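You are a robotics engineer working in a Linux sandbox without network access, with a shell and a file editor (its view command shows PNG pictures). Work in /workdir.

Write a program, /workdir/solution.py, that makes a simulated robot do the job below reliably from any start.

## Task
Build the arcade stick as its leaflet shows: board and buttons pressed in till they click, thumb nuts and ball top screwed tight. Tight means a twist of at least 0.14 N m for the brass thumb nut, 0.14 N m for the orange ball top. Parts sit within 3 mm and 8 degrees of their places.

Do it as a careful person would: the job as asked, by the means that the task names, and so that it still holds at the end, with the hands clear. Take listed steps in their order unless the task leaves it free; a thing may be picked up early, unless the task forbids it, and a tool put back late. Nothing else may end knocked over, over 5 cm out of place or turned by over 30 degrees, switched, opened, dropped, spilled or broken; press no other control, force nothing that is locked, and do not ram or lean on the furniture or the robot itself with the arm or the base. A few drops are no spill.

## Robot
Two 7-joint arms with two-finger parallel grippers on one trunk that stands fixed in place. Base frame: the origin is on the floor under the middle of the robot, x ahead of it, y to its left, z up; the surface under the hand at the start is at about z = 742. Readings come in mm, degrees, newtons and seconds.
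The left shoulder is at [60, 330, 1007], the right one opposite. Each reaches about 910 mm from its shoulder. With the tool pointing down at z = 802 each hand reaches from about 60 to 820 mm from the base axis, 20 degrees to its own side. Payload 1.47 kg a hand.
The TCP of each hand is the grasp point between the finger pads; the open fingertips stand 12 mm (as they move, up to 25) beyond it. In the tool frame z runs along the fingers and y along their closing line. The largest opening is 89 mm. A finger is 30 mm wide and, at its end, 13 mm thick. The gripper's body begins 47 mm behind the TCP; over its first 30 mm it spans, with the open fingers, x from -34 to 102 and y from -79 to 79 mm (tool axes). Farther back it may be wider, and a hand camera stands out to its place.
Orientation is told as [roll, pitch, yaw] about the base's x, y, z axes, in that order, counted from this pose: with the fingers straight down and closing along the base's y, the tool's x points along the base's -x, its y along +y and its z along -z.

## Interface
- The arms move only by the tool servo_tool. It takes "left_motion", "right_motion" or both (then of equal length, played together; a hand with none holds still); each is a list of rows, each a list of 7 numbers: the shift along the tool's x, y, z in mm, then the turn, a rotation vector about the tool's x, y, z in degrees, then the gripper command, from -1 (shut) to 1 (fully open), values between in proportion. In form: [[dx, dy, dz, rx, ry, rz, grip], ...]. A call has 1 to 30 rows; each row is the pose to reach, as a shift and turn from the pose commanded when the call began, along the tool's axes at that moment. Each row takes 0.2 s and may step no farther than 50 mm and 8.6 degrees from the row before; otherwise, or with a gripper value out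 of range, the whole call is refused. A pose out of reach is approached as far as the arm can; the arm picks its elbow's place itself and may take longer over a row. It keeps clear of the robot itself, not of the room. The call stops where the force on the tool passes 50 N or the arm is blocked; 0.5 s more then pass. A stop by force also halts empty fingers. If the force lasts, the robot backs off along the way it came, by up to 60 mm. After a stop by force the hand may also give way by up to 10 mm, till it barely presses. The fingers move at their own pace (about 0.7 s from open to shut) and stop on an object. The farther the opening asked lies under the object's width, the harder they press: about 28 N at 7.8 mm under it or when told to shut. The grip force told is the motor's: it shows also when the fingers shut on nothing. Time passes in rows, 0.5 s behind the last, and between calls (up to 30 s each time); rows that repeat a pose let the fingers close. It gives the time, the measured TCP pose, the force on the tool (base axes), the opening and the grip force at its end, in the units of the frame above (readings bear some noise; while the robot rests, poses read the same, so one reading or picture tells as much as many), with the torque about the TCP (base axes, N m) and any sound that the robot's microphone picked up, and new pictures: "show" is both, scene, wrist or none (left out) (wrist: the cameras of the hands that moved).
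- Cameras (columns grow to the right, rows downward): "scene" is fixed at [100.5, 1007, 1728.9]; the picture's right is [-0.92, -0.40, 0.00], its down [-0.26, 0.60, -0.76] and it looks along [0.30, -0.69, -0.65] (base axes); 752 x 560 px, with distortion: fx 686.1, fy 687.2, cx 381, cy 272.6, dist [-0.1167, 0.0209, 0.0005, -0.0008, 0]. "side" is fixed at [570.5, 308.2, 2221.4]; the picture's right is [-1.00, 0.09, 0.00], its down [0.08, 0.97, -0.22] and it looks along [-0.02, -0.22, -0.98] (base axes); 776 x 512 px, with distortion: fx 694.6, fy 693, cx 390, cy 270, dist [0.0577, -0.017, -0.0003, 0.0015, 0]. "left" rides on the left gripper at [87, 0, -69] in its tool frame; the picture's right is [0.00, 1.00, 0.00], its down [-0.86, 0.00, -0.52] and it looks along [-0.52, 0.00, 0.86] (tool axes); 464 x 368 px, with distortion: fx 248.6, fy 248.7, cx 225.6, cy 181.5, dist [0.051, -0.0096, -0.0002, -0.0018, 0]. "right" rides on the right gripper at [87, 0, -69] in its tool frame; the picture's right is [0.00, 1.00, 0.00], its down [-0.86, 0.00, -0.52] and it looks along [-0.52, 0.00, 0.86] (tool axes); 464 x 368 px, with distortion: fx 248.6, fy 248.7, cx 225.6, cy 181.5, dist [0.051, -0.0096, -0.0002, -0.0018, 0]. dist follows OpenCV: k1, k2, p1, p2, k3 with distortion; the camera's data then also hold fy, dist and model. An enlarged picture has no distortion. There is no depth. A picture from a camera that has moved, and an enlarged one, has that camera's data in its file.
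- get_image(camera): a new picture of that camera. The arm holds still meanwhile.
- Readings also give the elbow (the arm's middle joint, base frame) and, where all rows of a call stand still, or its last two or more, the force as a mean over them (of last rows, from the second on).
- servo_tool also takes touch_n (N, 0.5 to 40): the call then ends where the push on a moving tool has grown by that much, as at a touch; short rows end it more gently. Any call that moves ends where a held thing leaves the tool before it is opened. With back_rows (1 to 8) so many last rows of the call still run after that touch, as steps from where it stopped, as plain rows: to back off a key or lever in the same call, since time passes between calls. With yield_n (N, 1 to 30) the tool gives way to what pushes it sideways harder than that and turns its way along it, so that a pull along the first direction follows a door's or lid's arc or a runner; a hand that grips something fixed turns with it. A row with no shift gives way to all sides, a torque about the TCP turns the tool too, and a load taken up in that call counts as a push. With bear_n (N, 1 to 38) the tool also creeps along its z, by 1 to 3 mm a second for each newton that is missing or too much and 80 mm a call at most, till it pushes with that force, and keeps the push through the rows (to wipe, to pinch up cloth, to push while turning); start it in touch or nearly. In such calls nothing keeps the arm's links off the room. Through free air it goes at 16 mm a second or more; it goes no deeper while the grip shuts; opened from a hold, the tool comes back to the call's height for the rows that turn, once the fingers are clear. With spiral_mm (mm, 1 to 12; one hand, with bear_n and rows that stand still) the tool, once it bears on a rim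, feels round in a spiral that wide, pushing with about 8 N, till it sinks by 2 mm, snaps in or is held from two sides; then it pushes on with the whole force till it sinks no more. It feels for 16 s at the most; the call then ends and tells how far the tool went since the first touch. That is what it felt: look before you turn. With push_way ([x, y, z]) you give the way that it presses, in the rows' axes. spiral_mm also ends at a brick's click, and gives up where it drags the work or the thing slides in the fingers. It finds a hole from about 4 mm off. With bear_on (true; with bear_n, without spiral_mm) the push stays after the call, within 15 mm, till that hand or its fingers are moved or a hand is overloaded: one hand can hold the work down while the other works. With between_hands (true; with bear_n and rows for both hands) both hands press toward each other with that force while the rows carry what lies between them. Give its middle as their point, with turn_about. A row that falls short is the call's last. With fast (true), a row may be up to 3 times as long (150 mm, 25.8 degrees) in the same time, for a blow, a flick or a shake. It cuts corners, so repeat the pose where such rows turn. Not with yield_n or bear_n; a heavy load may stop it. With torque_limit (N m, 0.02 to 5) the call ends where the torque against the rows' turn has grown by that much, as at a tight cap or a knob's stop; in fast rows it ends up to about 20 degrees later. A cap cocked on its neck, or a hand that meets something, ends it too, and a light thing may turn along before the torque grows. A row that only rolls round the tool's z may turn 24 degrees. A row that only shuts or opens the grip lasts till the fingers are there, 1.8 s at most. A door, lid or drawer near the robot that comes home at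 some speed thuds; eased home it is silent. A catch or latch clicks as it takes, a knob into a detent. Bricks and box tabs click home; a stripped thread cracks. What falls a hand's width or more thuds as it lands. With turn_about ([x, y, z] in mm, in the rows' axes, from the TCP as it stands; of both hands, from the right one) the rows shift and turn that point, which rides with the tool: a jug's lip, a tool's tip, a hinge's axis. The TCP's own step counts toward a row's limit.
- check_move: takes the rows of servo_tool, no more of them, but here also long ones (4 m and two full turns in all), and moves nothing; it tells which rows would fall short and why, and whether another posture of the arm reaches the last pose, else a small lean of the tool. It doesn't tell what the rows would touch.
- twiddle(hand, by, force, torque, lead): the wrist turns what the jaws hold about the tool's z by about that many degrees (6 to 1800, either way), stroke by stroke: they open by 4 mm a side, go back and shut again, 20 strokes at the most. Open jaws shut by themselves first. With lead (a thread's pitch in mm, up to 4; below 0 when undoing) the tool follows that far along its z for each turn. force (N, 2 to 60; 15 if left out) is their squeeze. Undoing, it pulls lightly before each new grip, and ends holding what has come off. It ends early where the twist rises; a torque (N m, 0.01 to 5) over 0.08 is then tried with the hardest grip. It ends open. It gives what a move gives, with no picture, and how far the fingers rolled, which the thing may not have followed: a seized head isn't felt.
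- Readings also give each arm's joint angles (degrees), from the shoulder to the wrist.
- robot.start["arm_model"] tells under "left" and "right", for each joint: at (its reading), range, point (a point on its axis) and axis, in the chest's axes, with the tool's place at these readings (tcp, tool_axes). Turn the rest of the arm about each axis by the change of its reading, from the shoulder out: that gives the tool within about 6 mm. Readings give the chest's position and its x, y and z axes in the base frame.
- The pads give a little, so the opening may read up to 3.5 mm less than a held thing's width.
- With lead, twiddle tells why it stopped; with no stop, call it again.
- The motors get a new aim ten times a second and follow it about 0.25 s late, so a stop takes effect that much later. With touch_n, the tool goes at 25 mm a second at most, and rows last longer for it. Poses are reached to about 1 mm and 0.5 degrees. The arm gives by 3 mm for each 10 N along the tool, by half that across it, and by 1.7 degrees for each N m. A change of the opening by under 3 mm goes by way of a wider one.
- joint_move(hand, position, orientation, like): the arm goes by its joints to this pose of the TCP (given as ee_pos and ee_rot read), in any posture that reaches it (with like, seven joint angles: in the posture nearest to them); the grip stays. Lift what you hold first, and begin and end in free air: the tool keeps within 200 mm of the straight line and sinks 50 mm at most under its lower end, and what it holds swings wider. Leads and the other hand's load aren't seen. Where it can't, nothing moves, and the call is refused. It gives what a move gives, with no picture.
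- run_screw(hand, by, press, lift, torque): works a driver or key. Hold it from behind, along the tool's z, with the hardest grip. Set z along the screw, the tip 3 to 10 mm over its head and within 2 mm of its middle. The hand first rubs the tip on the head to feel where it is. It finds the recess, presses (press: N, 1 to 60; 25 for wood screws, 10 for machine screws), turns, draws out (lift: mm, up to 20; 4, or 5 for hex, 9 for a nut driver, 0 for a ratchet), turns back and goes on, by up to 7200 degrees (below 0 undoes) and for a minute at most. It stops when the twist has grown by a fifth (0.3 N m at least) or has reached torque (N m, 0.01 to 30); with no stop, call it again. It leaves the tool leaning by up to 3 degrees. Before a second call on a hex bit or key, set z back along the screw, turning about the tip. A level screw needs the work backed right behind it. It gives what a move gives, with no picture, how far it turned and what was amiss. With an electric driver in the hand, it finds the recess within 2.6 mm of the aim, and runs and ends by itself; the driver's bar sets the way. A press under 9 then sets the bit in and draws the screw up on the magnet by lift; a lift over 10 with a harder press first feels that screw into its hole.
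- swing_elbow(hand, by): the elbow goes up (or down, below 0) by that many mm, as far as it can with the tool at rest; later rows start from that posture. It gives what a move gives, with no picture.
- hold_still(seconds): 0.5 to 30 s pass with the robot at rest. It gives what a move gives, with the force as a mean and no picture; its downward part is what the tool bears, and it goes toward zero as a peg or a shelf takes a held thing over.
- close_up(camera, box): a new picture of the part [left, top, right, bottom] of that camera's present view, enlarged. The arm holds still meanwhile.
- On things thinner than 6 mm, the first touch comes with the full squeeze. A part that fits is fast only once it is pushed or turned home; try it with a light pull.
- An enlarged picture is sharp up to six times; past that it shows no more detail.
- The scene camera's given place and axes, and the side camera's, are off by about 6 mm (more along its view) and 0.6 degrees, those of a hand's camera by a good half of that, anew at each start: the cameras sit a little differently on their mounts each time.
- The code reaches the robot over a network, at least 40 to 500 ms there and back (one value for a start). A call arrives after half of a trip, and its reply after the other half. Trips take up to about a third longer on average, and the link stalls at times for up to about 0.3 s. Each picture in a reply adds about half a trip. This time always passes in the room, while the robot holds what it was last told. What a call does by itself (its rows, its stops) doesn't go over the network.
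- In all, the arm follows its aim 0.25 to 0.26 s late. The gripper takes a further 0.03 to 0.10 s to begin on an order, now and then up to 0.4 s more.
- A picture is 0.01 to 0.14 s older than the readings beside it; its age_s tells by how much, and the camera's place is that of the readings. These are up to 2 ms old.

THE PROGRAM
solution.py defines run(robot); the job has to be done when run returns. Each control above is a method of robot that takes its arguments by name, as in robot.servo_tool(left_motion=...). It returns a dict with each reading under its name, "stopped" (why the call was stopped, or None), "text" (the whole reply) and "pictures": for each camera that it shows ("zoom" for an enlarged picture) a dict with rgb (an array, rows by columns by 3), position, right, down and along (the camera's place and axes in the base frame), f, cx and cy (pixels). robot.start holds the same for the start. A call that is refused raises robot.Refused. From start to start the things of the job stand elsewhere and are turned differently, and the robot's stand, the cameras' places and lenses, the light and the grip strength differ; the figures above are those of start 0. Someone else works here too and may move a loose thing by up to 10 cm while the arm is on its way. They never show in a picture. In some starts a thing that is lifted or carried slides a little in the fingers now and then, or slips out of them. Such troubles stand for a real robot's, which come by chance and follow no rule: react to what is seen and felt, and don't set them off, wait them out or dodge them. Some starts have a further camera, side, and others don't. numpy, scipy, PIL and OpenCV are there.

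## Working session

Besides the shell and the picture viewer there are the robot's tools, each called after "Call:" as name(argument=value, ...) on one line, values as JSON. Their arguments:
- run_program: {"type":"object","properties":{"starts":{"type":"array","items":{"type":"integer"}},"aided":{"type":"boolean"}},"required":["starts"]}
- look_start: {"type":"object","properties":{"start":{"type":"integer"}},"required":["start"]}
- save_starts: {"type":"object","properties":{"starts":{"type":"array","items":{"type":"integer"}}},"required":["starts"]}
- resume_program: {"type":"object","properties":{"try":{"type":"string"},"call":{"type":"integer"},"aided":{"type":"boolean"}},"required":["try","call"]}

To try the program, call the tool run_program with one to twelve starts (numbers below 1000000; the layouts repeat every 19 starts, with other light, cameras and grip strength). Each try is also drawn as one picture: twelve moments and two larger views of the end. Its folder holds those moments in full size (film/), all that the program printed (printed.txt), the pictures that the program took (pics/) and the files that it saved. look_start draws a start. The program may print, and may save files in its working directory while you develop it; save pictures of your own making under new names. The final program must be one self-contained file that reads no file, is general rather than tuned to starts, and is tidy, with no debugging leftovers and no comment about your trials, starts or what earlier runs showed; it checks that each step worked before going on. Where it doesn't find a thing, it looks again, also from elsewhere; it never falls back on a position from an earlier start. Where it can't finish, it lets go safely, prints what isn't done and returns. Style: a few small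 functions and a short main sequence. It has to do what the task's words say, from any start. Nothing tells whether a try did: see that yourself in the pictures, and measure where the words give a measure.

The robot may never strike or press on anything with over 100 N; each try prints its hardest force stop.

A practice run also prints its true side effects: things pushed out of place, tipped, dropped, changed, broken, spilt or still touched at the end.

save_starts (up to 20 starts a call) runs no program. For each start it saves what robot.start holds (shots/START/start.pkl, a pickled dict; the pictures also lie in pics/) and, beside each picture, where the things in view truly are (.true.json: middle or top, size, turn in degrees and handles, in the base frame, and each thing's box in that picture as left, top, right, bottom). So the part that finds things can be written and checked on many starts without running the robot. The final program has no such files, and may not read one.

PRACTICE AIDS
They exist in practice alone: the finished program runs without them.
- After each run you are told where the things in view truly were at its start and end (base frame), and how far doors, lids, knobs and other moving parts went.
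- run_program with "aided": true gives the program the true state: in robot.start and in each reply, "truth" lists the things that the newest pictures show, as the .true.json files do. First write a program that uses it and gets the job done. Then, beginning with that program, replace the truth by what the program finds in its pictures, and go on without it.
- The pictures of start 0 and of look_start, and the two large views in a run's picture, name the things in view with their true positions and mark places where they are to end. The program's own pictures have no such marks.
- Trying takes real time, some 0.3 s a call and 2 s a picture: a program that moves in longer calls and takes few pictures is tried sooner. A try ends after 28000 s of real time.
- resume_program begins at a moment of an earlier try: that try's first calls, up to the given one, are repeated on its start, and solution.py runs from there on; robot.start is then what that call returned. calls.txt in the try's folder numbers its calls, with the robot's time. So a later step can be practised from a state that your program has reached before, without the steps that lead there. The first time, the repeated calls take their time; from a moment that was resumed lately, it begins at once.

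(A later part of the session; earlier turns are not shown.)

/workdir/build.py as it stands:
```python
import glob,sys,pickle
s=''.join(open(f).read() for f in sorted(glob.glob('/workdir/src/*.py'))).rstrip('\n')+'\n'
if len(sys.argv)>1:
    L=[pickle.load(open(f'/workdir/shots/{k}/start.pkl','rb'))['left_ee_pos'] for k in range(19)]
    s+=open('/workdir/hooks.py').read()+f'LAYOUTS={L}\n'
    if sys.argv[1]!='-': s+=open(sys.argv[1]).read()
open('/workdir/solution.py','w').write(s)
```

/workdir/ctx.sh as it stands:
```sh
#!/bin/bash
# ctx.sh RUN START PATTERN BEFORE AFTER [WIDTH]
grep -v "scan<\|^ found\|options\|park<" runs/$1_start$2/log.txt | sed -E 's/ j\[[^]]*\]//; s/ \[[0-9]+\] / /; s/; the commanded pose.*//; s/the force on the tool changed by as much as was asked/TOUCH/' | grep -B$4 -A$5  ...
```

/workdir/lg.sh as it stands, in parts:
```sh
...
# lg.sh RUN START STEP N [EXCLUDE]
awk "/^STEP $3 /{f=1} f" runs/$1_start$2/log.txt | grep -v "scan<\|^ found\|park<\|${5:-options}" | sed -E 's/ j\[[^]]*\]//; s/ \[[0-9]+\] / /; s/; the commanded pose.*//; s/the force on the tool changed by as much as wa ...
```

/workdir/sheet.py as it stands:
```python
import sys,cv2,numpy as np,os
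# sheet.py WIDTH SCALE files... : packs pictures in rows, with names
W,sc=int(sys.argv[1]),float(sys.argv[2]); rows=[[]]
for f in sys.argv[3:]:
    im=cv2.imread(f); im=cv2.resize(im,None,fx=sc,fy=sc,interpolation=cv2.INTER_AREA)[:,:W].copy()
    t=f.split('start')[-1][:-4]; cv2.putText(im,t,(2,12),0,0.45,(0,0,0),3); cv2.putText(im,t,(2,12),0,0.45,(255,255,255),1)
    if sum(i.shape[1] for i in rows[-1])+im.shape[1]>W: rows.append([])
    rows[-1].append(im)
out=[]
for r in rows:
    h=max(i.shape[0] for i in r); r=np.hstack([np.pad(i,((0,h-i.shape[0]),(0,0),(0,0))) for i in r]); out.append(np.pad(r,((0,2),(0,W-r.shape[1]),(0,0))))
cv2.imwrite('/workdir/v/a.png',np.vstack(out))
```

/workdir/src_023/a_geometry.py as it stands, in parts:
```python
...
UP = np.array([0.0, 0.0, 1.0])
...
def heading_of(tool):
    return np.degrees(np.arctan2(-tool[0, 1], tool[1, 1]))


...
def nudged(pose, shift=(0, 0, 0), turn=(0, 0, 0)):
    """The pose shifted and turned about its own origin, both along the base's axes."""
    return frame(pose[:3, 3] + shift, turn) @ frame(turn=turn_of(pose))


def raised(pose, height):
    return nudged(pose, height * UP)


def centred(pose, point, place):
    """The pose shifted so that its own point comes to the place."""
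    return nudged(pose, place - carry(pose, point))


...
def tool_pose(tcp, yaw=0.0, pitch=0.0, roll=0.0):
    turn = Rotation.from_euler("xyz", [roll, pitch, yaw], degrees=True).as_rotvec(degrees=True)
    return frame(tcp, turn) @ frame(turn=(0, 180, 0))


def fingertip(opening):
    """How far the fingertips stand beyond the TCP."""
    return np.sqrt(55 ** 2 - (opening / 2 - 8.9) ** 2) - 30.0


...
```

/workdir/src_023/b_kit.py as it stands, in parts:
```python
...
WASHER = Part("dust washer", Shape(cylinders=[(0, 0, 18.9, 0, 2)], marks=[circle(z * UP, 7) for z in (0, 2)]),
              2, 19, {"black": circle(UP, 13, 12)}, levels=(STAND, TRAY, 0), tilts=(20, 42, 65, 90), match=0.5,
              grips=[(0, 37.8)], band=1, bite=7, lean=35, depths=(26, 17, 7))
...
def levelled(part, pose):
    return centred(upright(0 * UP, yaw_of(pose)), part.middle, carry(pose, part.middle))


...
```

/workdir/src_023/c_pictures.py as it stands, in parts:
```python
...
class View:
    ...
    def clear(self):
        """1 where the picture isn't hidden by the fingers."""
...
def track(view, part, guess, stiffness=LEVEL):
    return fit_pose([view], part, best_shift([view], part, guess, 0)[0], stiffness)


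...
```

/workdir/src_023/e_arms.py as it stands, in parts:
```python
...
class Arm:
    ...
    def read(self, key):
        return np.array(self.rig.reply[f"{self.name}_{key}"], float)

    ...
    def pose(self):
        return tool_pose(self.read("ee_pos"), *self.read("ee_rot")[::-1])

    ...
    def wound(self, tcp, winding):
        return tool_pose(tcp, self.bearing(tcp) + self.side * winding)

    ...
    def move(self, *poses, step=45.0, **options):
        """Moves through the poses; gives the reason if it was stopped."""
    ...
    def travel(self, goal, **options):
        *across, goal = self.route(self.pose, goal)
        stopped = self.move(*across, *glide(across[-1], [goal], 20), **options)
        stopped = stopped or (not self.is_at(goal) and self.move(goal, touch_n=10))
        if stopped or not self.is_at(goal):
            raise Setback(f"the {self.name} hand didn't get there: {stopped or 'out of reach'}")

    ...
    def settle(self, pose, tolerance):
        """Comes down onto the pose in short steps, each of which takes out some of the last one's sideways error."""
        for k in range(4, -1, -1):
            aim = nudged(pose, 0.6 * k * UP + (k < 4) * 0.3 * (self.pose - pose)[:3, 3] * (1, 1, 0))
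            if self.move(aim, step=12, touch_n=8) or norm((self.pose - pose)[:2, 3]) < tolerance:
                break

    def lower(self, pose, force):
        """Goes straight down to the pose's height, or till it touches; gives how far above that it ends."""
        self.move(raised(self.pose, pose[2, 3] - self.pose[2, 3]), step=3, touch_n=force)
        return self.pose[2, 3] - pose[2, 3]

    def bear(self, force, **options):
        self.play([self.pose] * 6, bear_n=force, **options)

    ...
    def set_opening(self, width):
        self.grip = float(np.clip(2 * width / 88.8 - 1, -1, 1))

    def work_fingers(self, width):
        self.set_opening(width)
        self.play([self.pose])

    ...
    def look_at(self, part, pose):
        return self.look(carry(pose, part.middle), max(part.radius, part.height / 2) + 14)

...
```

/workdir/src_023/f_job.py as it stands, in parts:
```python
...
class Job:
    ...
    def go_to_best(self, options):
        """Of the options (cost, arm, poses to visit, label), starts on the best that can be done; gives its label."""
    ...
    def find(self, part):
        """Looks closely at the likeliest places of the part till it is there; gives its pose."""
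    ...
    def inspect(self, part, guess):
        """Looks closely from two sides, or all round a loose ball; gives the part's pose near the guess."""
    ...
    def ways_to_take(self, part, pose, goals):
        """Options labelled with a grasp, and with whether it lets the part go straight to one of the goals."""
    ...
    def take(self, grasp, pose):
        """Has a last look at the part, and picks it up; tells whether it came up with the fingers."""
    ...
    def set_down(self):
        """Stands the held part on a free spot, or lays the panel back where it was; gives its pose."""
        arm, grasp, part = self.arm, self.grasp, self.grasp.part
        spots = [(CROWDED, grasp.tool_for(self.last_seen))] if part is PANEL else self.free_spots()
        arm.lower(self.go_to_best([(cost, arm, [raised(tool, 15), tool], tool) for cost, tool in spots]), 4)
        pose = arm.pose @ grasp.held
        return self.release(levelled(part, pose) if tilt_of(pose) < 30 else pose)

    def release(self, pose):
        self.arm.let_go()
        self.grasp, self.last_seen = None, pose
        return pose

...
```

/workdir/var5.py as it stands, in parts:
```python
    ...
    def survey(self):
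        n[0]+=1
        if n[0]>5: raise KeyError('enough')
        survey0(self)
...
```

View /workdir/v/a.png

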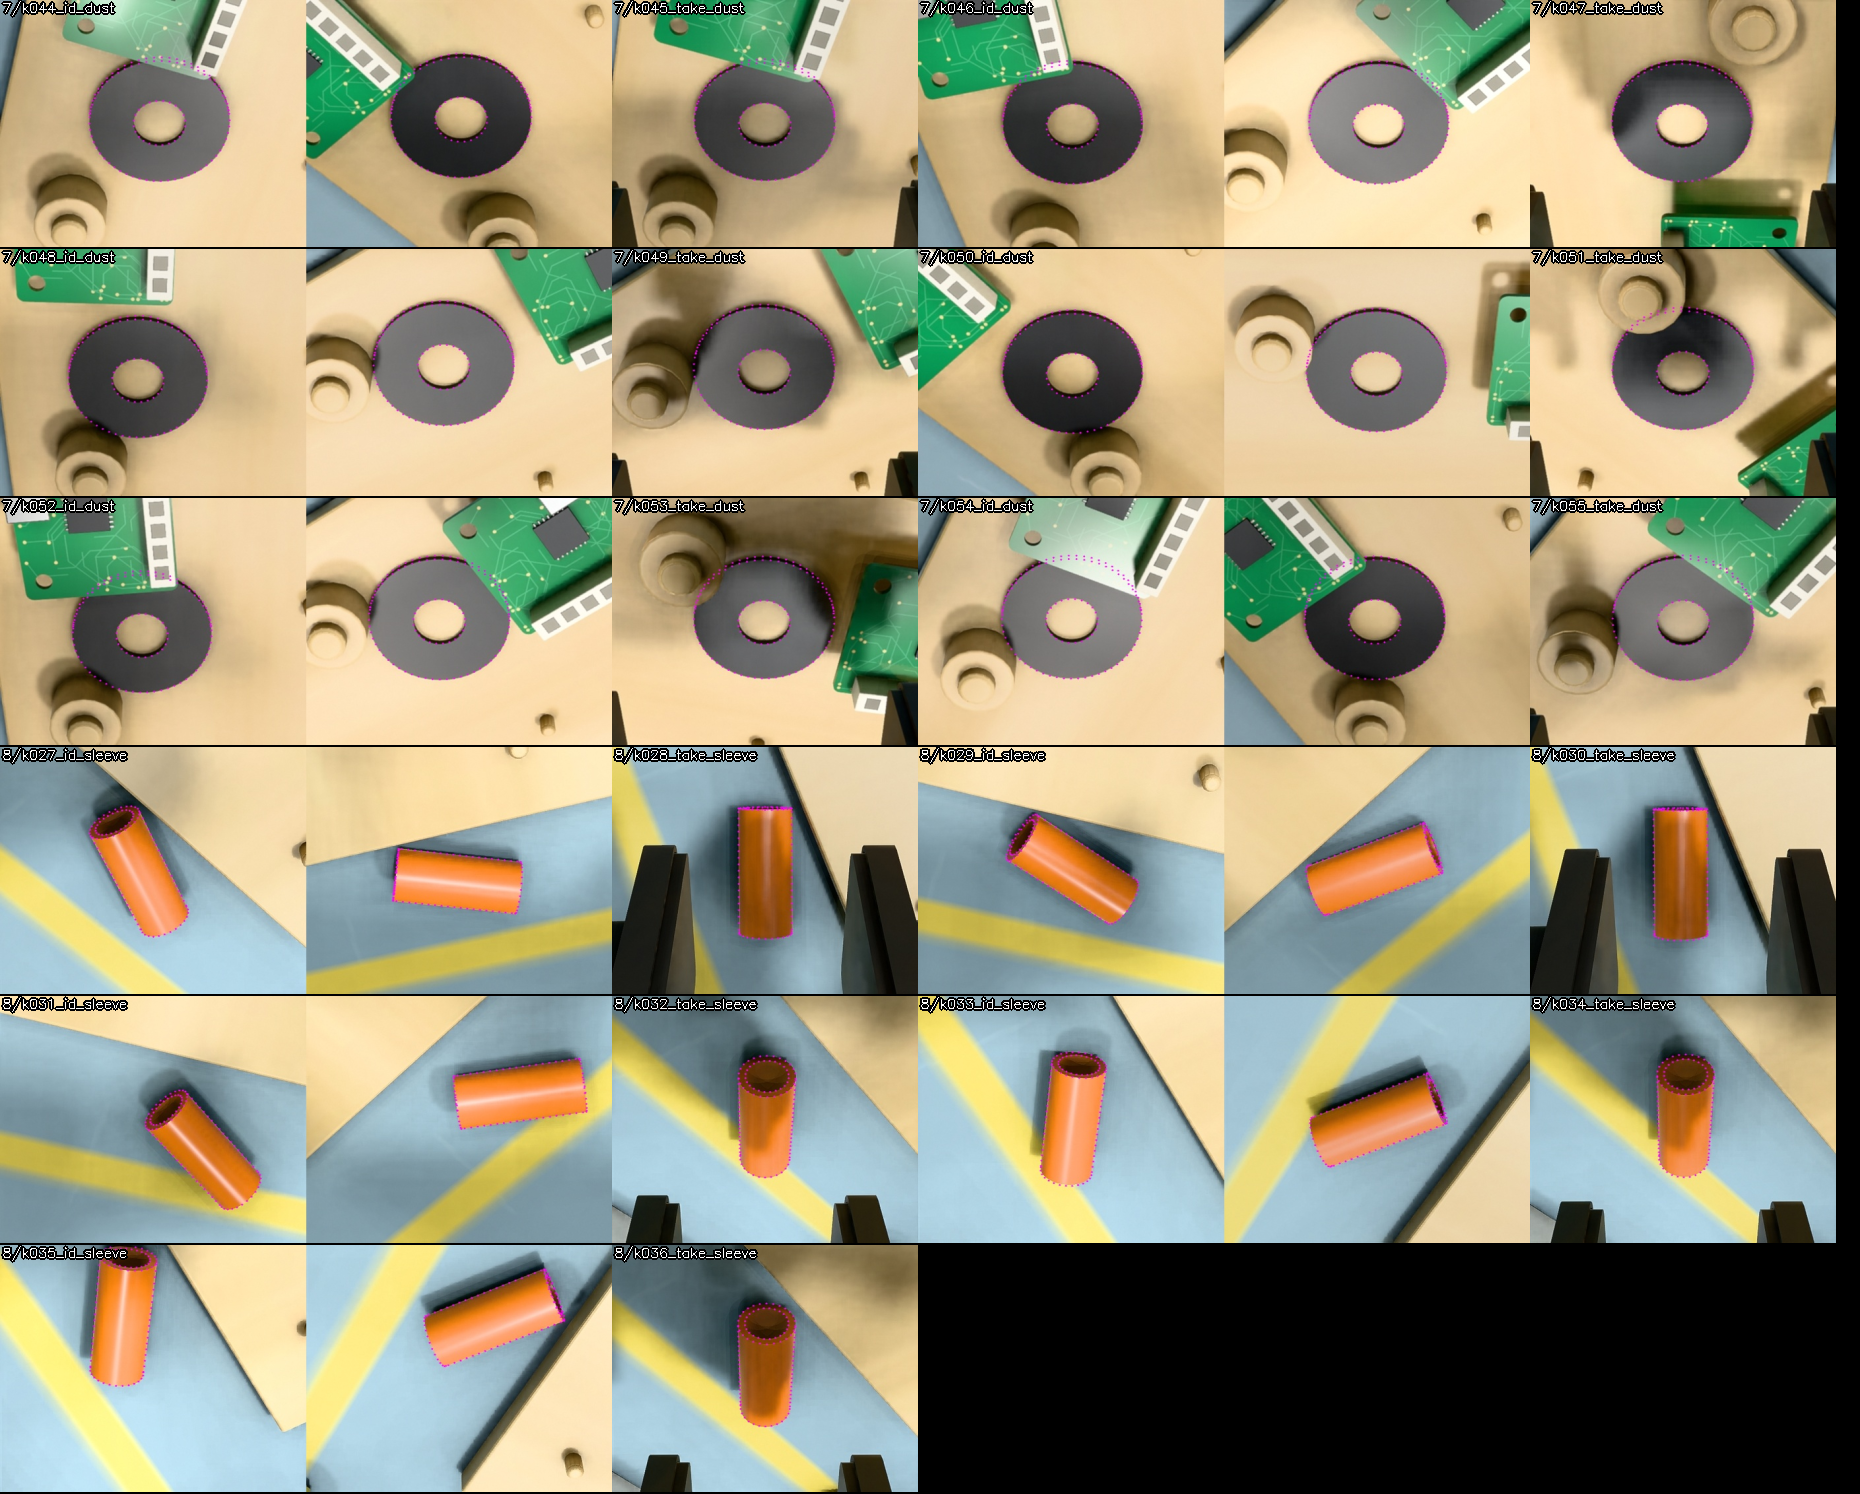

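```bash
cd /workdir && g(){ awk "/$2/{f=1} f" runs/023_start$1/log.txt | grep -v "scan<\|^ found\|park<\|travel<go_to_best" | sed -E 's/ j\[[^]]*\]//; s/ \[[0-9]+\] / /; s/; the commanded pose.*//; s/the force on the tool changed by as much as was asked/TOUCH/; s/<go_to_best//; s/<mount//g; s/<advance//g' | grep -v "options inspect\|settle<take\|let_go\|k0.._take\|follow_case" | cut -c1-150 | sed -n "$3"; }; echo 9; g 9 'DROP dust' 5,36p | grep -v "insert\|free q"; echo 7; g 7 'k050_id' 1,60p | grep -v "touch\|options\|o51\.. $"; echo 8; g 8 'k027_id' 1,40p
```

```text
9
SETBACK the dust washer has slipped out
STEP 3 dust washer [-80.   -4.4  53. ] t752 cpu 172
  k036_id_dust q 0.79 [621.35, 50.1, 762.0] yaw 0.0 tilt 0.0 moved [-1.02, -1.05, -0.0]
   options advance [(15, 'l', 0, 20, True), (15, 'l', 0, 20, True), (15, 'r', 0, 20, True), (15, 'r', 0, 20, True)]
    t811 l work_fingers<take [624.4, 49.6, 825.3] [0.1, -9.9, -180.0] F[-0.1, 0.1, -0.1] o51.5 
    t816 l lower<take [623.5, 50.7, 780.1] [0.1, -9.9, -180.0] F[0.4, -0.4, 0.0] o51.5 
    t817 l work_fingers<take [623.5, 50.6, 780.4] [0.1, -9.9, -180.0] F[0.0, 0.6, -0.9] o37.7 
    t819 l take [623.5, 50.4, 810.2] [0.1, -9.9, -180.0] F[0.1, -0.8, 0.2] o37.7 
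  k038_check_grasp_dust q 0.78 [621.32, 50.44, 791.8] yaw -180.0 tilt 0.0 moved [-0.02, 0.27, -0.0]
DROP dust washer [625.12, 52.53, 817.08] yaw 179.0 tilt 13.2
SETBACK the dust washer has slipped out
STEP 3 dust washer [-80.   -4.4  53. ] t924 cpu 235
  k041_id_dust q 0.11 [641.76, 55.89, 766.5] yaw -105.3 tilt 69.2 moved [20.41, 5.79, 4.5]
SETBACK the dust washer isn't where it was expected
  k042_id_dust q 0.78 [658.48, 67.09, 747.08] yaw 75.0 tilt 15.2 moved [-3.52, -0.91, 5.08]
   options advance [(65, 'l', 0, 0, True), (65, 'l', 0, 0, True), (65, 'r', 0, 0, True), (65, 'r', 0, 0, True)]
    t1017 l work_fingers<take [667.1, 67.5, 810.9] [-0.1, -0.1, 0.2] F[-0.1, 0.5, -0.6] o52.1 
    t1021 l lower<take [667.2, 67.6, 764.7] [-0.1, 0.0, 0.6] F[-0.2, 0.0, -0.8] o52.1 
    t1023 l work_fingers<take [667.8, 68.1, 766.5] [0.0, -0.1, 0.7] F[-0.4, 1.7, 3.0] o37.6 
    t1025 l take [666.9, 67.2, 795.3] [0.0, -0.2, 0.7] F[-0.5, -0.7, 0.1] o37.6 
  k044_check_grasp_dust q 0.78 [658.25, 67.0, 775.86] yaw -4.7 tilt 15.1 moved [0.23, 0.44, -0.0]
  k046_check_grasp_dust q 0.71 [411.3, -243.8, 836.2] yaw -10.6 tilt 0.2 moved [-0.06, 0.03, -0.0] in case [-80.5, -4.4, 94.2]
7
  k050_id_dust q 0.80 [567.29, 188.21, 750.0] yaw -0.1 tilt 0.0 moved [-0.04, 0.11, -0.0]
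    t1154 l work_fingers<take [566.7, 188.4, 816.0] [0.1, -0.2, -134.9] F[0.3, -0.2, -0.1] o52.2 
    t1158 l lower<take [567.6, 188.3, 779.0] [0.0, 0.1, -135.0] F[1.3, 1.4, 0.9] o51.6 stopped in row 6 (left hand): TOUCH
    t1161 l work_fingers<take [566.6, 187.7, 779.1] [0.1, 0.1, -135.1] F[0.2, -0.1, -0.4] o0.0 
    t1179 l drag [560.5, 215.2, 776.4] [0.0, 0.1, 89.7] F[-1.6, -2.0, 4.0] o0.0 
    t1180 l drag [560.1, 216.5, 799.3] [0.1, 0.0, 89.8] F[0.7, -0.3, -0.1] o0.0 
  k052_id_dust q 0.74 [564.99, 212.88, 750.0] yaw -0.1 tilt 0.0 moved [3.13, 4.39, 0.0]
    t1197 l work_fingers<take [564.3, 214.2, 816.8] [0.0, 0.0, -165.4] F[0.4, -0.6, -0.5] o52.1 
    t1204 l lower<take [566.2, 212.5, 785.8] [0.1, 0.0, -165.1] F[-0.6, 1.3, 1.4] o52.5 stopped in row 3 (left hand): TOUCH
  k054_id_dust q 0.65 [565.14, 212.52, 750.0] yaw -0.0 tilt 0.0 moved [0.16, -0.36, -0.0]
    t1235 l work_fingers<take [560.1, 218.5, 817.3] [0.2, -0.2, 134.6] F[-0.3, -0.2, 0.7] o52.0 
    t1239 l lower<take [559.9, 218.2, 788.2] [-0.5, 0.1, 135.1] F[-2.0, 0.0, 2.7] o52.0 stopped in row 3 (left hand): TOUCH
    t1251 l drag [593.8, 220.6, 776.2] [0.1, 0.0, 90.0] F[-0.6, -0.3, 2.9] o0.0 
    t1252 l drag [593.7, 219.8, 800.6] [0.2, -0.1, 90.0] F[-0.6, 0.2, -0.7] o0.0 
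  k056_id_dust q 0.71 [583.94, 218.0, 750.0] yaw -0.1 tilt 0.0 moved [-1.49, 0.05, -0.0]
    t1270 l work_fingers<take [583.1, 218.3, 817.2] [0.0, 0.2, 90.3] F[0.1, -1.0, -0.7] o52.1 
    t1275 l lower<take [584.4, 217.4, 772.4] [0.1, 0.2, 89.8] F[-1.0, 0.2, 2.3] o52.1 
    t1276 l work_fingers<take [585.0, 216.8, 776.2] [-0.3, 0.0, 89.7] F[-1.5, 0.3, 9.8] o0.0 
  k058_id_dust q 0.00 [590.48, 217.4, 750.0] yaw -0.1 tilt 0.0 moved [6.54, -0.6, 0.0]
SETBACK the dust washer isn't where it was expected
STEP 3 dust washer [-80.6  -4.6  53. ] t1389 cpu 362
  k060_id_dust q 0.79 [590.63, 217.38, 750.0] yaw -0.1 tilt 0.0 moved [6.69, -0.62, -0.0]
    t1454 l lower<take [594.8, 219.7, 788.2] [-0.1, 10.1, -150.0] F[0.2, -1.3, 0.6] o51.9 stopped in row 3 (left hand): TOUCH
    t1468 l drag [571.5, 236.1, 776.4] [0.2, 0.1, 150.1] F[-1.0, -3.7, 4.3] o0.1 
    t1469 l drag [571.1, 237.7, 798.8] [0.1, -0.2, 150.3] F[-0.4, -0.2, -0.6] o0.1 
  k062_id_dust q 0.82 [577.87, 226.19, 750.0] yaw -0.2 tilt 0.0 moved [2.09, -6.04, 0.0]
    t1487 l work_fingers<take [578.0, 225.8, 817.8] [0.1, 0.1, 59.8] F[-0.3, 0.5, 0.3] o52.1 
    t1492 l lower<take [578.0, 226.6, 772.5] [0.0, 0.1, 59.8] F[-0.1, -1.2, 0.9] o52.1 
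    t1493 l work_fingers<take [578.7, 226.1, 776.4] [-0.2, 0.0, 59.8] F[-1.0, 0.3, 7.5] o0.0 
  k064_id_dust q 0.00 [577.2, 226.58, 750.0] yaw -0.2 tilt 0.0 moved [-0.66, 0.39, 0.0]
SETBACK the dust washer isn't where it was expected
STEP 3 dust washer [-80.6  -4.6  53. ] t1607 cpu 427
  k066_id_dust q 0.88 [577.22, 226.54, 750.0] yaw -0.2 tilt 0.0 moved [-0.65, 0.34, 0.0]
    t1662 l work_fingers<take [573.6, 233.6, 816.9] [0.0, 0.0, 119.5] F[0.3, 0.0, 0.8] o52.1 
    t1667 l lower<take [573.5, 233.2, 784.6] [-0.2, 0.0, 119.6] F[-0.6, 0.8, 0.6] o52.0 stopped in row 3 (left hand): TOUCH
8
  k027_id_sleeve q 0.94 [598.85, 203.74, 747.53] yaw -111.9 tilt 90.4 moved [2.12, 5.09, -0.72]
   options advance [(398, 'l', -22, 20, False), (398, 'r', -22, 20, False), (410, 'l', -22, 20, False), (410, 'r', -22, 20, False)]
    check right right hand would fall short: row 6, 8, 13 (row 6: the arm is stretched; short by 13.0 mm and 0.0 degrees; another posture of the arm r
    check right right hand would fall short: row 6, 8, 13 (row 6: the arm is stretched; short by 10.0 mm and 0.0 degrees; another posture of the arm r
    t780 l work_fingers<take [572.0, 213.7, 811.0] [-0.2, 29.9, 157.8] F[1.0, 0.8, -0.7] o26.8 
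    t784 l lower<take [571.7, 214.0, 779.2] [-0.2, 30.3, 158.3] F[-0.3, -0.1, 0.0] o26.8 stopped in row 7 (left hand): TOUCH
  k029_id_sleeve q 0.94 [598.72, 202.87, 748.65] yaw -112.0 tilt 90.5 moved [-0.13, -0.87, 1.13]
   options advance [(468, 'l', -22, 20, False), (468, 'r', -22, 20, False), (476, 'l', -22, 20, False), (476, 'r', -22, 20, False)]
    check right right hand would fall short: row 6, 8, 13 (row 6: the arm is stretched; short by 9.0 mm and 0.0 degrees; another posture of the arm re
    check right right hand would fall short: row 6, 8, 13 (row 6: the arm is stretched; short by 12.0 mm and 0.0 degrees; another posture of the arm r
    t821 l work_fingers<take [571.0, 212.6, 814.1] [0.3, 30.0, 158.0] F[0.0, -0.3, 0.0] o26.8 
    t826 l lower<take [571.8, 215.1, 778.9] [-0.2, 29.8, 157.8] F[-0.8, 1.5, 0.3] o26.3 stopped in row 6 (left hand): TOUCH
   options touch [(0, 'l', -120, 30), (0, 'r', -120, 30), (1, 'l', -105, 30), (1, 'r', -105, 30)]
    t831 l settle<touch<drag [586.2, 207.0, 793.8] [-0.4, 30.0, 135.0] F[0.1, 0.3, -0.1] o0.0 
    t833 l lower<touch<drag [586.3, 206.8, 782.6] [-0.4, 30.0, 135.0] F[-0.5, 1.1, 0.1] o0.0 stopped in row 6 (left hand): TOUCH
    t836 l drag [615.0, 214.4, 781.2] [-0.2, 29.9, 135.0] F[-0.6, 0.0, 0.5] o0.0 
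    t838 l drag [614.8, 213.9, 806.8] [-0.2, 29.9, 135.0] F[-0.1, 0.2, -1.2] o0.0 
  k031_id_sleeve q 0.96 [579.16, 227.84, 747.74] yaw 53.9 tilt 89.7 moved [-39.84, 19.54, -0.91]
   options advance [(286, 'l', 144, 20, False), (286, 'r', 144, 20, False), (326, 'l', 144, 20, False), (326, 'r', 144, 20, False)]
    t870 l work_fingers<take [607.5, 210.1, 813.8] [-0.2, -20.1, 144.0] F[-0.5, -0.2, -0.1] o26.5 
    t875 l lower<take [605.8, 208.2, 778.6] [0.3, -20.0, 143.8] F[0.1, -0.6, 1.0] o26.5 stopped in row 7 (left hand): TOUCH
  k033_id_sleeve q 0.92 [579.34, 227.55, 748.38] yaw 54.1 tilt 90.4 moved [0.18, -0.29, 0.64]
   options advance [(374, 'l', 144, 20, False), (374, 'r', 144, 20, False), (397, 'l', 144, 20, False), (397, 'r', 144, 20, False)]
    t900 l work_fingers<take [606.8, 208.5, 816.5] [-0.4, -19.9, 144.3] F[0.1, -0.8, -0.2] o27.0 
    t906 l lower<take [607.1, 207.6, 778.5] [0.2, -19.8, 144.1] F[-0.1, 0.0, 0.2] o27.0 stopped in row 7 (left hand): TOUCH
   options touch [(0, 'l', 90, 30), (0, 'r', 90, 30), (1, 'l', 105, 30), (1, 'r', 105, 30)]
    t913 l settle<touch<drag [592.0, 217.3, 794.4] [0.1, 29.8, 105.2] F[-0.2, 0.0, -0.6] o0.0 
    t915 l lower<touch<drag [592.3, 217.1, 782.6] [0.1, 29.8, 105.2] F[-0.4, -0.4, -0.2] o0.0 stopped in row 6 (left hand): TOUCH
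    t918 l drag [563.9, 205.3, 776.0] [0.1, 29.8, 105.2] F[0.1, 0.2, -0.4] o0.0 
    t920 l drag [564.5, 204.2, 800.8] [0.1, 29.8, 105.2] F[0.0, 0.0, -0.2] o0.0 
  k035_id_sleeve q 0.93 [574.02, 221.62, 747.66] yaw 54.1 tilt 89.7 moved [14.96, -0.5, -0.72]
   options advance [(329, 'l', 144, 20, False), (329, 'r', 144, 20, False), (329, 'l', 144, 20, False), (329, 'r', 144, 20, False)]
    t944 l work_fingers<take [596.7, 206.2, 812.6] [0.2, -20.1, 144.1] F[-0.3, -0.5, 0.3] o26.6 
    t948 l lower<take [595.2, 206.7, 778.6] [0.2, -20.1, 144.1] F[-0.9, 1.1, 1.4] o26.6 stopped in row 7 (left hand): TOUCH
  k037_id_sleeve q 0.71 [574.21, 221.53, 747.38] yaw 54.1 tilt 90.0 moved [0.2, -0.09, -0.27]
   options advance [(411, 'l', 144, 20, False), (411, 'r', 144, 20, False), (412, 'l', 144, 20, False), (412, 'r', 144, 20, False)]
    t974 l work_fingers<take [596.1, 206.5, 813.8] [0.0, -19.7, 143.9] F[0.3, 0.2, 0.2] o26.6 
    t979 l lower<take [594.7, 206.8, 778.6] [-0.2, -20.0, 144.1] F[-0.3, -0.1, 0.9] o26.6 stopped in row 6 (left hand): TOUCH
   options touch [(0, 'l', -150, 30), (0, 'r', -150, 30), (1, 'l', 0, 30), (1, 'l', -15, 30)]
    t987 l settle<touch<drag [587.3, 212.2, 792.6] [0.4, 30.2, -179.9] F[0.2, -0.2, 0.2] o0.0 
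```

```bash
cd /workdir && grep -B7 -A3 "forearm on" runs/023_start8/log.txt | grep -v "^ found\|scan<" | cut -c1-200 | head -36; echo; ./ctx.sh 023 2 "isn't held" 22 22 170 | grep -v "travel<go_to_best<insp"; python3 sheet.py 1860 0.66 $(ls runs/023_start2/k*_lever.jpg | sed -n 7,18p) $(ls runs/023_start4/k*_thumb.jpg | sed -n 1,16p)
```

```text
    t1549 [2629] r take<advance<mount [475.2, 22.1, 770.7] [0.0, -19.9, -91.0] F[-1.0, -0.4, 1.1] o27.0 j[14, 48, 41, 91, -44, 74, -18] 
    t1550 [2630] r work_fingers<take<advance<mount [475.1, 22.1, 770.8] [0.0, -19.9, -91.0] F[0.6, 0.0, 0.3] o12.3 j[14, 48, 41, 91, -44, 74, -18] 
    t1552 [2633] r take<advance<mount [474.4, 22.7, 800.6] [0.0, -19.9, -91.0] F[-0.3, -0.4, 1.1] o12.3 j[14, 45, 42, 91, -42, 76, -19] 
  k056_check_grasp_sleeve q 0.96 [474.12, -6.93, 777.25] yaw 89.6 tilt 90.1 moved [0.42, -3.51, 0.0]
      free q 0.98 [474.08, -3.31, 778.81] yaw -90.8 tilt 89.1 moved [0.38, 0.11, 1.56]
   options set_down [(2, 'r', 105, 65), (2, 'r', -105, 65), (2, 'r', 105, 65), (2, 'r', -180, 65)]
    t1558 [2647] r travel<go_to_best [495.2, -21.5, 841.2] [0.3, 64.9, -105.0] F[0.7, 0.3, 0.1] o12.3 j[-52, 70, 69, 142, -18, -12, -70] 
    t1560 [2651] r travel<go_to_best [488.1, -25.5, 817.9] [2.7, 65.5, -102.1] F[-0.3, 0.0, -0.2] o12.3 j[-52, 74, 66, 142, -22, -13, -73] the right forearm leant on something, up to 54 N | hardest pr
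SETBACK the right hand didn't get there: stopped in row 4 (right hand): the arm was blocked (forearm on something outside); the commanded pose is now the measured one
   options set_down [(2, 'r', 105, 65), (2, 'r', -105, 65), (2, 'r', 105, 65), (2, 'r', -180, 65)]
    t1565 [2661] r travel<go_to_best [476.2, -21.3, 795.1] [1.7, 65.3, -103.7] F[-1.0, -0.4, 0.4] o12.3 j[-50, 75, 62, 143, -24, -17, -72] the right forearm leant on something, up to 33 N | hardest pr
SETBACK the right hand didn't get there: stopped in row 14 (right hand): the arm was blocked (forearm on something outside); the commanded pose is now the measured one
   options set_down [(2, 'r', 105, 65), (2, 'r', -105, 65), (2, 'r', 105, 65), (2, 'r', -180, 65)]
    t1570 [2674] r travel<go_to_best [487.0, -21.3, 788.0] [0.4, 65.1, -74.5] F[0.3, 0.0, 0.1] o12.3 j[-52, 88, 71, 119, -25, 35, -86] the right forearm leant on something, up to 13 N | hardest press 
    t1572 [2679] r lower<set_down<empty_hand [489.1, -21.1, 785.4] [2.8, 65.0, -72.3] F[-0.5, 0.4, 0.0] o12.3 j[-52, 88, 70, 119, -26, 35, -87] the right forearm leant on something, up to 47 N | harde

      free q 0.72 [552.3, -14.47, 771.1] yaw 89.8 tilt 0.2 moved [-0.44, 0.91, -0.1]
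    t418 l insert<advance<mount [551.0, -15.8, 862.9] [-4.7, 10.9, 89.5] F[0.4, -0.1, -1.1] o55.8 
DROP lever unit [554.87, -23.51, 816.27] yaw 89.3 tilt 12.0
    t419 l work_fingers<insert<advance<mount [551.3, -16.0, 863.0] [-4.7, 10.9, 89.5] F[-0.2, 0.1, -0.7] o65.8 
    t420 l work_fingers<insert<advance<mount [551.2, -16.0, 862.8] [-4.6, 10.9, 89.5] F[-1.2, 0.4, 0.3] o0.0 
    t424 l travel<go_to_best [376.5, -104.1, 821.5] [-0.5, -0.4, 92.4] F[0.1, 0.2, 0.3] o0.0 
SETBACK the lever unit has slipped out
STEP 0 lever unit [-80.  -4.   7.] t517 cpu 160
    t553 r travel<go_to_best [514.0, -43.2, 936.6] [0.2, -0.2, -82.1] F[0.5, -0.5, -0.2] o88.5 
    t555 r travel<go_to_best [531.9, 16.7, 927.0] [0.1, 0.2, -60.1] F[-0.4, 0.0, 0.4] o88.5 
    t559 r travel<go_to_best [570.5, 18.1, 926.0] [-0.1, -0.1, -119.9] F[-0.5, 0.1, 0.3] o88.5 
  k013_id_lever q 0.51 [556.72, -92.61, 769.49] yaw -178.3 tilt 89.9 moved [5.08, -77.5, 27.49]
    t573 r travel<go_to_best [555.4, -48.3, 819.6] [0.0, -19.8, -88.3] F[-0.1, -0.8, -0.6] o88.5 
    t574 r work_fingers<take<advance<mount [555.4, -48.3, 819.6] [0.0, -19.8, -88.3] F[-0.2, 0.0, 0.2] o70.0 
  k014_take_lever q 0.46 [556.71, -93.0, 769.49] yaw -178.5 tilt 89.9 moved [-0.01, -0.39, -0.0]
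    t576 r settle<take<advance [554.2, -50.3, 809.4] [0.0, -19.8, -88.3] F[-0.4, -0.5, -0.5] o70.0 
    t577 r settle<take<advance [555.2, -50.4, 808.6] [-0.2, -20.3, -88.2] F[0.0, -0.8, -0.1] o70.0 
    t580 r lower<take<advance [556.7, -50.7, 774.6] [-0.2, -20.3, -88.2] F[0.4, 0.3, 0.1] o70.0 
    t582 r work_fingers<take<advance<mount [556.4, -50.4, 774.7] [0.1, -20.5, -88.3] F[0.2, -0.3, -0.7] o56.2 
    t584 r take<advance<mount [555.4, -50.9, 804.2] [0.0, -20.4, -88.3] F[0.3, -0.1, -2.3] o56.2 
  k015_check_grasp_lever q 0.29 [551.45, -101.27, 798.91] yaw -19.6 tilt 89.8 moved [-4.22, -7.79, 0.0]
      free q 0.45 [557.2, -93.13, 799.71] yaw -28.3 tilt 89.8 moved [1.52, 0.35, 0.8]
SETBACK the lever unit isn't held as it should be
    t591 r travel<go_to_best [530.8, -39.5, 892.6] [4.5, 48.7, 164.6] F[-0.3, 0.4, -1.8] o56.2 
    t594 r travel<go_to_best [583.5, -43.8, 819.0] [-0.5, 66.0, 133.8] F[-2.0, -8.4, 27.0] o56.2 
    t595 r travel<go_to_best [584.1, -44.5, 817.5] [-0.9, 65.7, 133.7] F[0.5, -0.1, -1.9] o56.2 stopped in row 1 (right hand): TOUCH
SETBACK the right hand didn't get there: stopped in row 1 (right hand): TOUCH
    t599 r travel<go_to_best [556.4, -36.2, 811.5] [1.0, 64.1, 121.0] F[-3.5, -4.3, 14.4] o56.2 
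    t601 r travel<go_to_best [560.4, -40.9, 803.9] [-0.6, 65.8, 119.3] F[-0.1, -0.1, -0.8] o56.2 stopped in row 2 (right hand): TOUCH
SETBACK the right hand didn't get there: stopped in row 2 (right hand): TOUCH
    t608 r travel<go_to_best [733.4, -303.7, 893.9] [0.1, 65.1, -164.9] F[-0.4, 0.1, -1.6] o56.2 
    t610 r travel<go_to_best [777.6, -301.3, 803.2] [0.0, 64.9, -164.9] F[0.1, 0.4, 1.8] o56.2 
    t612 r lower<set_down<empty_hand [777.7, -301.2, 802.9] [0.0, 64.9, -165.0] F[0.7, 0.3, 0.6] o56.2 stopped in row 3 (right hand): TOUCH
    t613 r work_fingers<let_go<release<set_do [776.4, -300.9, 803.0] [0.0, 64.9, -165.0] F[-0.4, -0.8, 0.0] o66.6 
    t614 r let_go<release<set_down [777.1, -301.3, 827.9] [0.0, 64.9, -165.0] F[0.2, 0.7, 0.3] o66.6 
STEP 0 lever unit [-80.  -4.   7.] t715 cpu 242
    t751 r travel<go_to_best [653.5, -307.8, 949.1] [0.0, 20.0, -119.9] F[0.1, -0.3, -0.1] o88.6 
    t753 r travel<go_to_best [776.5, -311.6, 949.7] [0.0, 19.9, -120.0] F[1.4, -0.5, 0.0] o88.6 
    t758 r travel<go_to_best [529.8, -334.4, 935.6] [-1.9, 0.9, 145.6] F[0.1, 0.5, -0.5] o88.6 
    t763 r travel<go_to_best [721.3, -356.6, 921.9] [0.2, -19.8, 45.6] F[0.2, -0.7, -1.0] o88.6 
  k017_id_lever q 0.69 [837.82, -284.3, 770.0] yaw -74.1 tilt 90.4 moved [55.51, 14.67, 10.09]
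    t789 r travel<go_to_best [530.9, -316.7, 901.8] [-0.1, 13.5, 145.5] F[-0.2, 0.0, 0.1] o88.6 
    t805 r travel<go_to_best [788.5, -298.5, 816.3] [0.1, 30.0, -164.2] F[-0.1, 0.9, 0.0] o88.6 
    t806 r work_fingers<take<advance<mount [788.4, -298.6, 816.2] [0.1, 29.9, -164.2] F[-0.3, 0.1, -0.1] o70.2 
  k018_take_lever q 0.84 [837.67, -284.39, 770.0] yaw -74.4 tilt 90.4 moved [-0.15, -0.09, 0.0]
```

View /workdir/v/a.png

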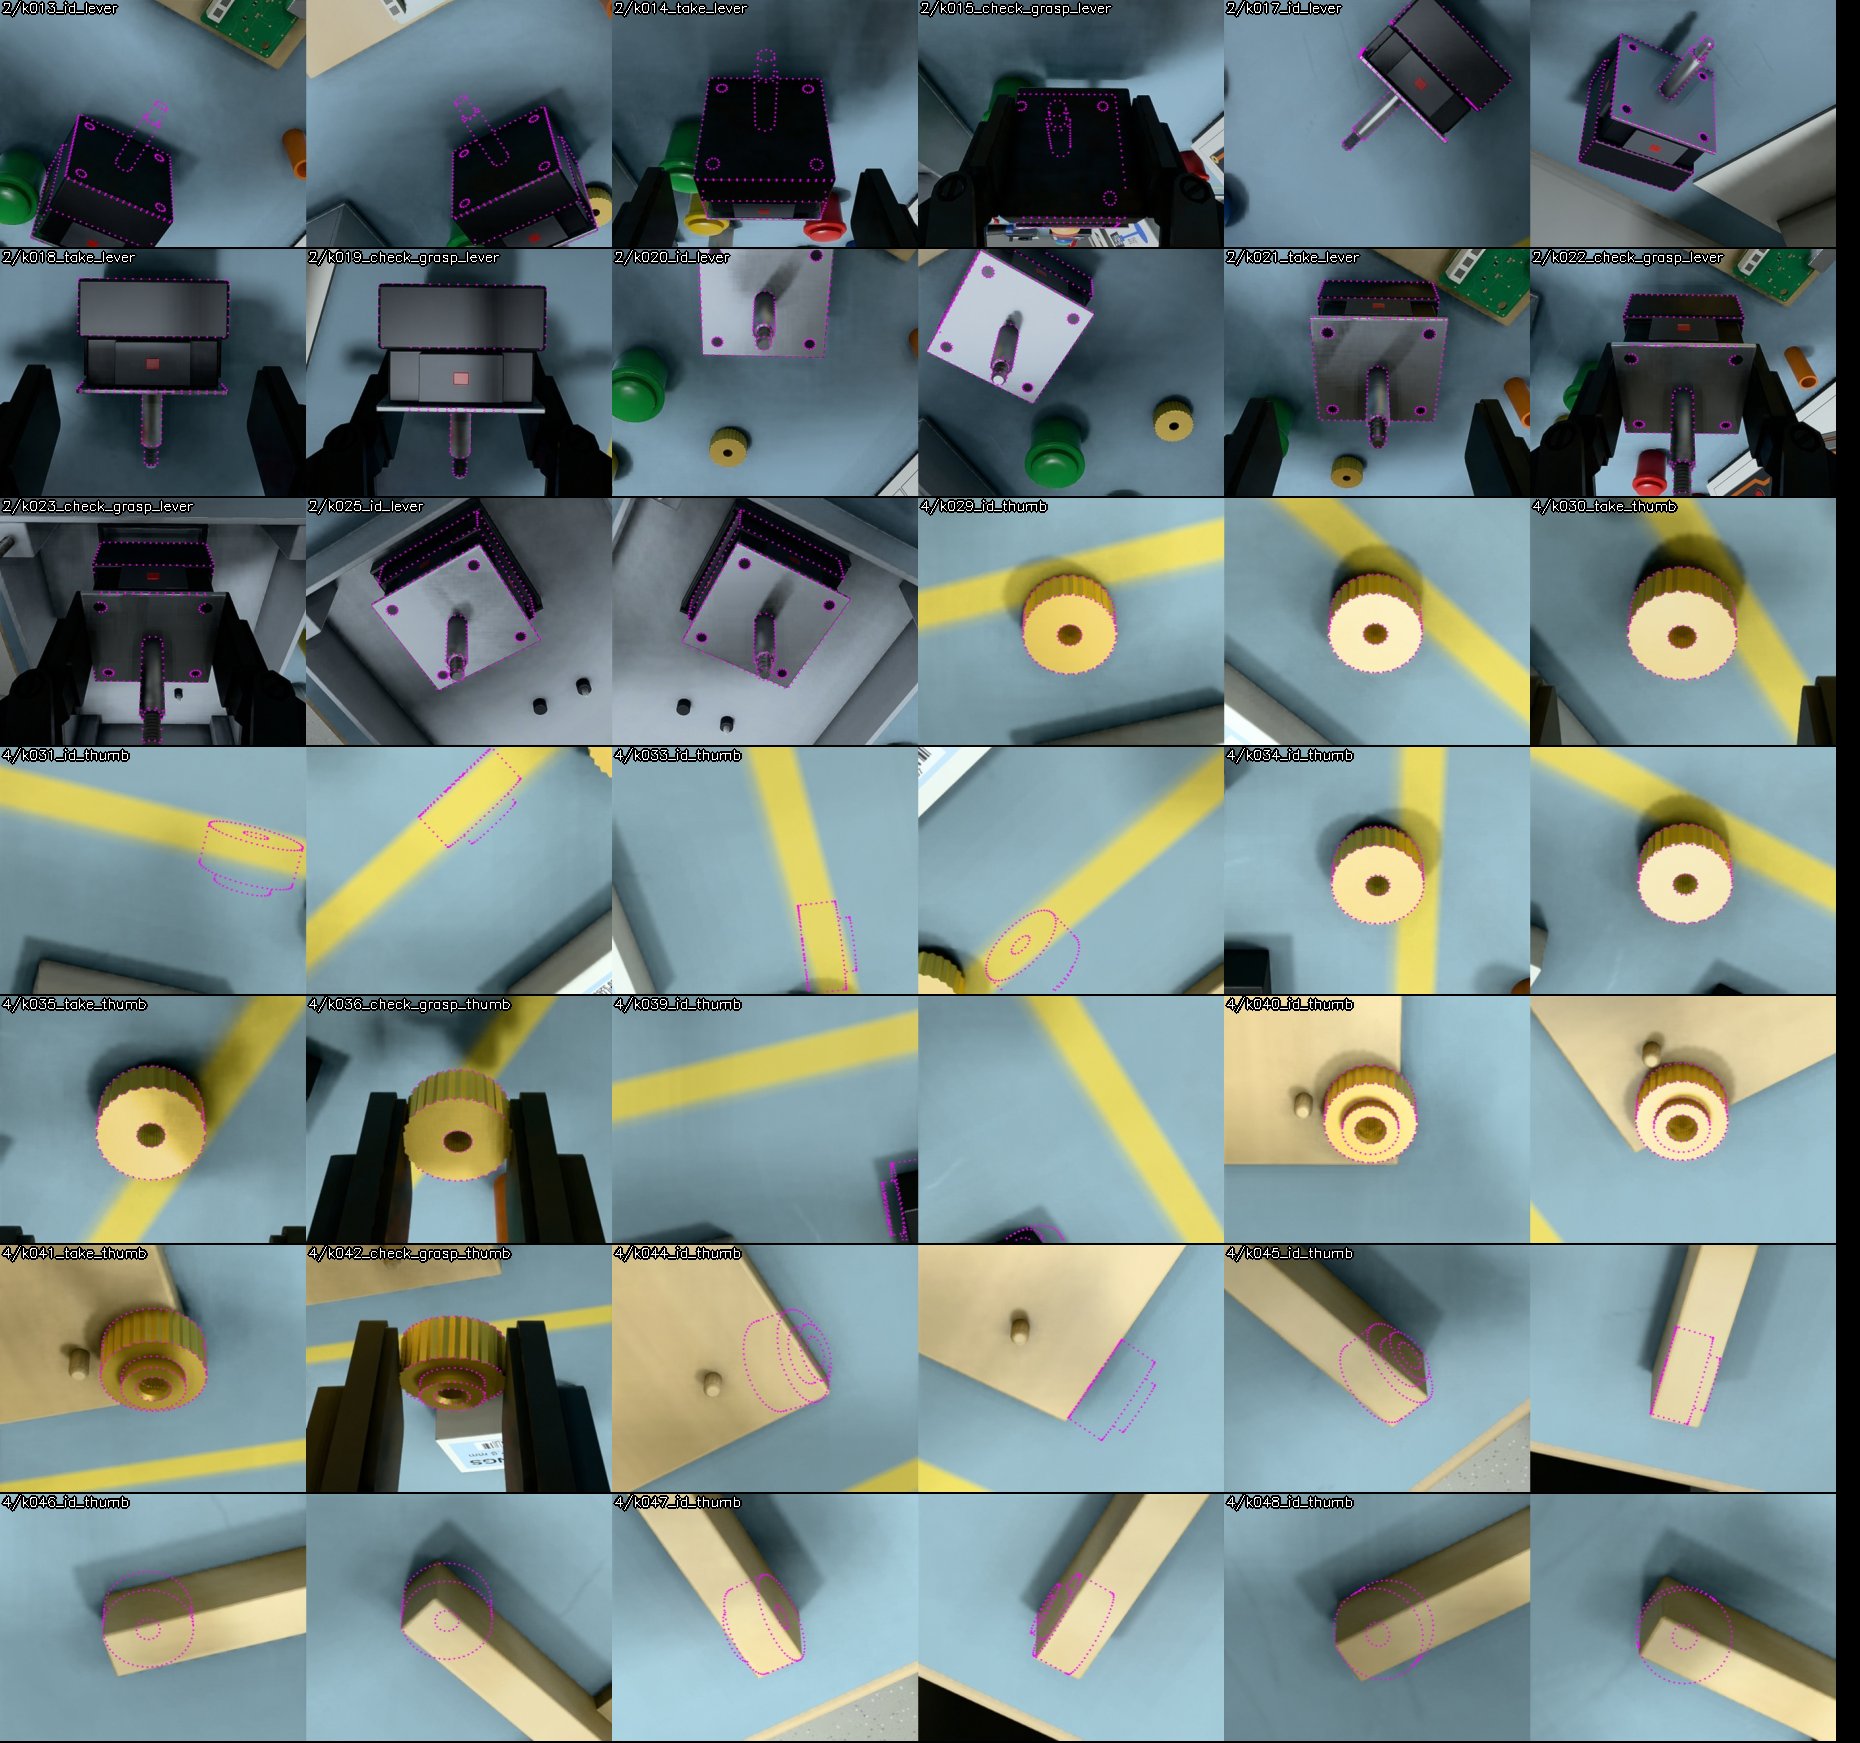

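```bash
cd /workdir && cat > var6.py <<'E'
def variant(s,robot):
    global _run
    LIMIT[0]=1300
    def _run(robot):
        j=Job(robot); j.survey(); part=WASHER; pose=j.find(part); home=pose
        j.bench.clear(part,pose)
        grasp,_=j.go_to_best([o for o in j.ways_to_take(part,pose,[]) if abs(o[3][0].pitch)<1 and o[3][0].risk<2])
        j.take(grasp,pose); arm=j.arm
        if s==7: pose=j.set_down()
        else:
            t=nudged(arm.pose,(0,62,-30-12)); arm.move(raised(t,42)); arm.move(raised(t,10)); arm.lower(t,4); pose=j.release(levelled(part,arm.pose@grasp.held))
        yaw=heading_of(arm.pose) if s==7 else heading_of(arm.wound(pose[:3,3],100))
        if s!=7: yaw=90*round(yaw/90)
        methods=[('gentle3',0,0,52,34.8),('gentle1.5',0,0,44,36.3),('deep',0,4,46,0),('p30',30,0,46,0),('p30gentle',30,0,46,35),('p30deep',30,4,46,0),('gentledeep',0,4,44,35),('bear',0,0,46,0),('p10',10,0,46,0),('p45',45,1,46,0),('p20gentle',20,2,44,35)]
        for name,pitch,deep,op,cl in methods:
            arm.set_opening(op); guess=pose
            def at(pose): return centred(tool_pose(0*UP,yaw,pitch),(-15*(pitch>0),0,fingertip(op)),pose[:3,3])
            arm.move(raised(at(pose),45)); pose,q=track(arm.look_at(part,pose),part,pose)
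            if q<0.5: pose=j.inspect(part,guess); arm=j.arm; arm.set_opening(op); arm.travel(raised(at(pose),45))
            t=at(pose); arm.settle(raised(t,6),0.7); arm.lower(raised(t,-2),2)
            if deep: arm.move(raised(arm.pose,-deep),step=2)
            f0=arm.read('force')[2]; z0=arm.pose[2,3]-t[2,3]
            if name=='bear': arm.bear(20,); arm.set_opening(0); arm.bear(20)
            else: arm.work_fingers(cl)
            o1=arm.opening; f1=arm.read('force')[2]; g=arm.read('grip_force'); low=arm.pose
            arm.move(raised(arm.pose,30),step=10); o2=arm.opening
            _,qu=track(arm.look_at(part,raised(pose,30)),part,raised(pose,28))
            o3=-1
            if o2>30:
                arm.work_fingers(0); o3=arm.opening
            print(name,f'z0 {z0:.1f} f0 {f0} closed {o1} f {f1} g {g} lifted {o2} q {qu:.2f} full {o3}')
            if o3>30: arm.move(raised(t,8)); arm.lower(t,2); arm.work_fingers(48)
            arm.move(raised(arm.pose,30),step=10)
E
python3 build.py var6.py
```

```text
(no output)
```

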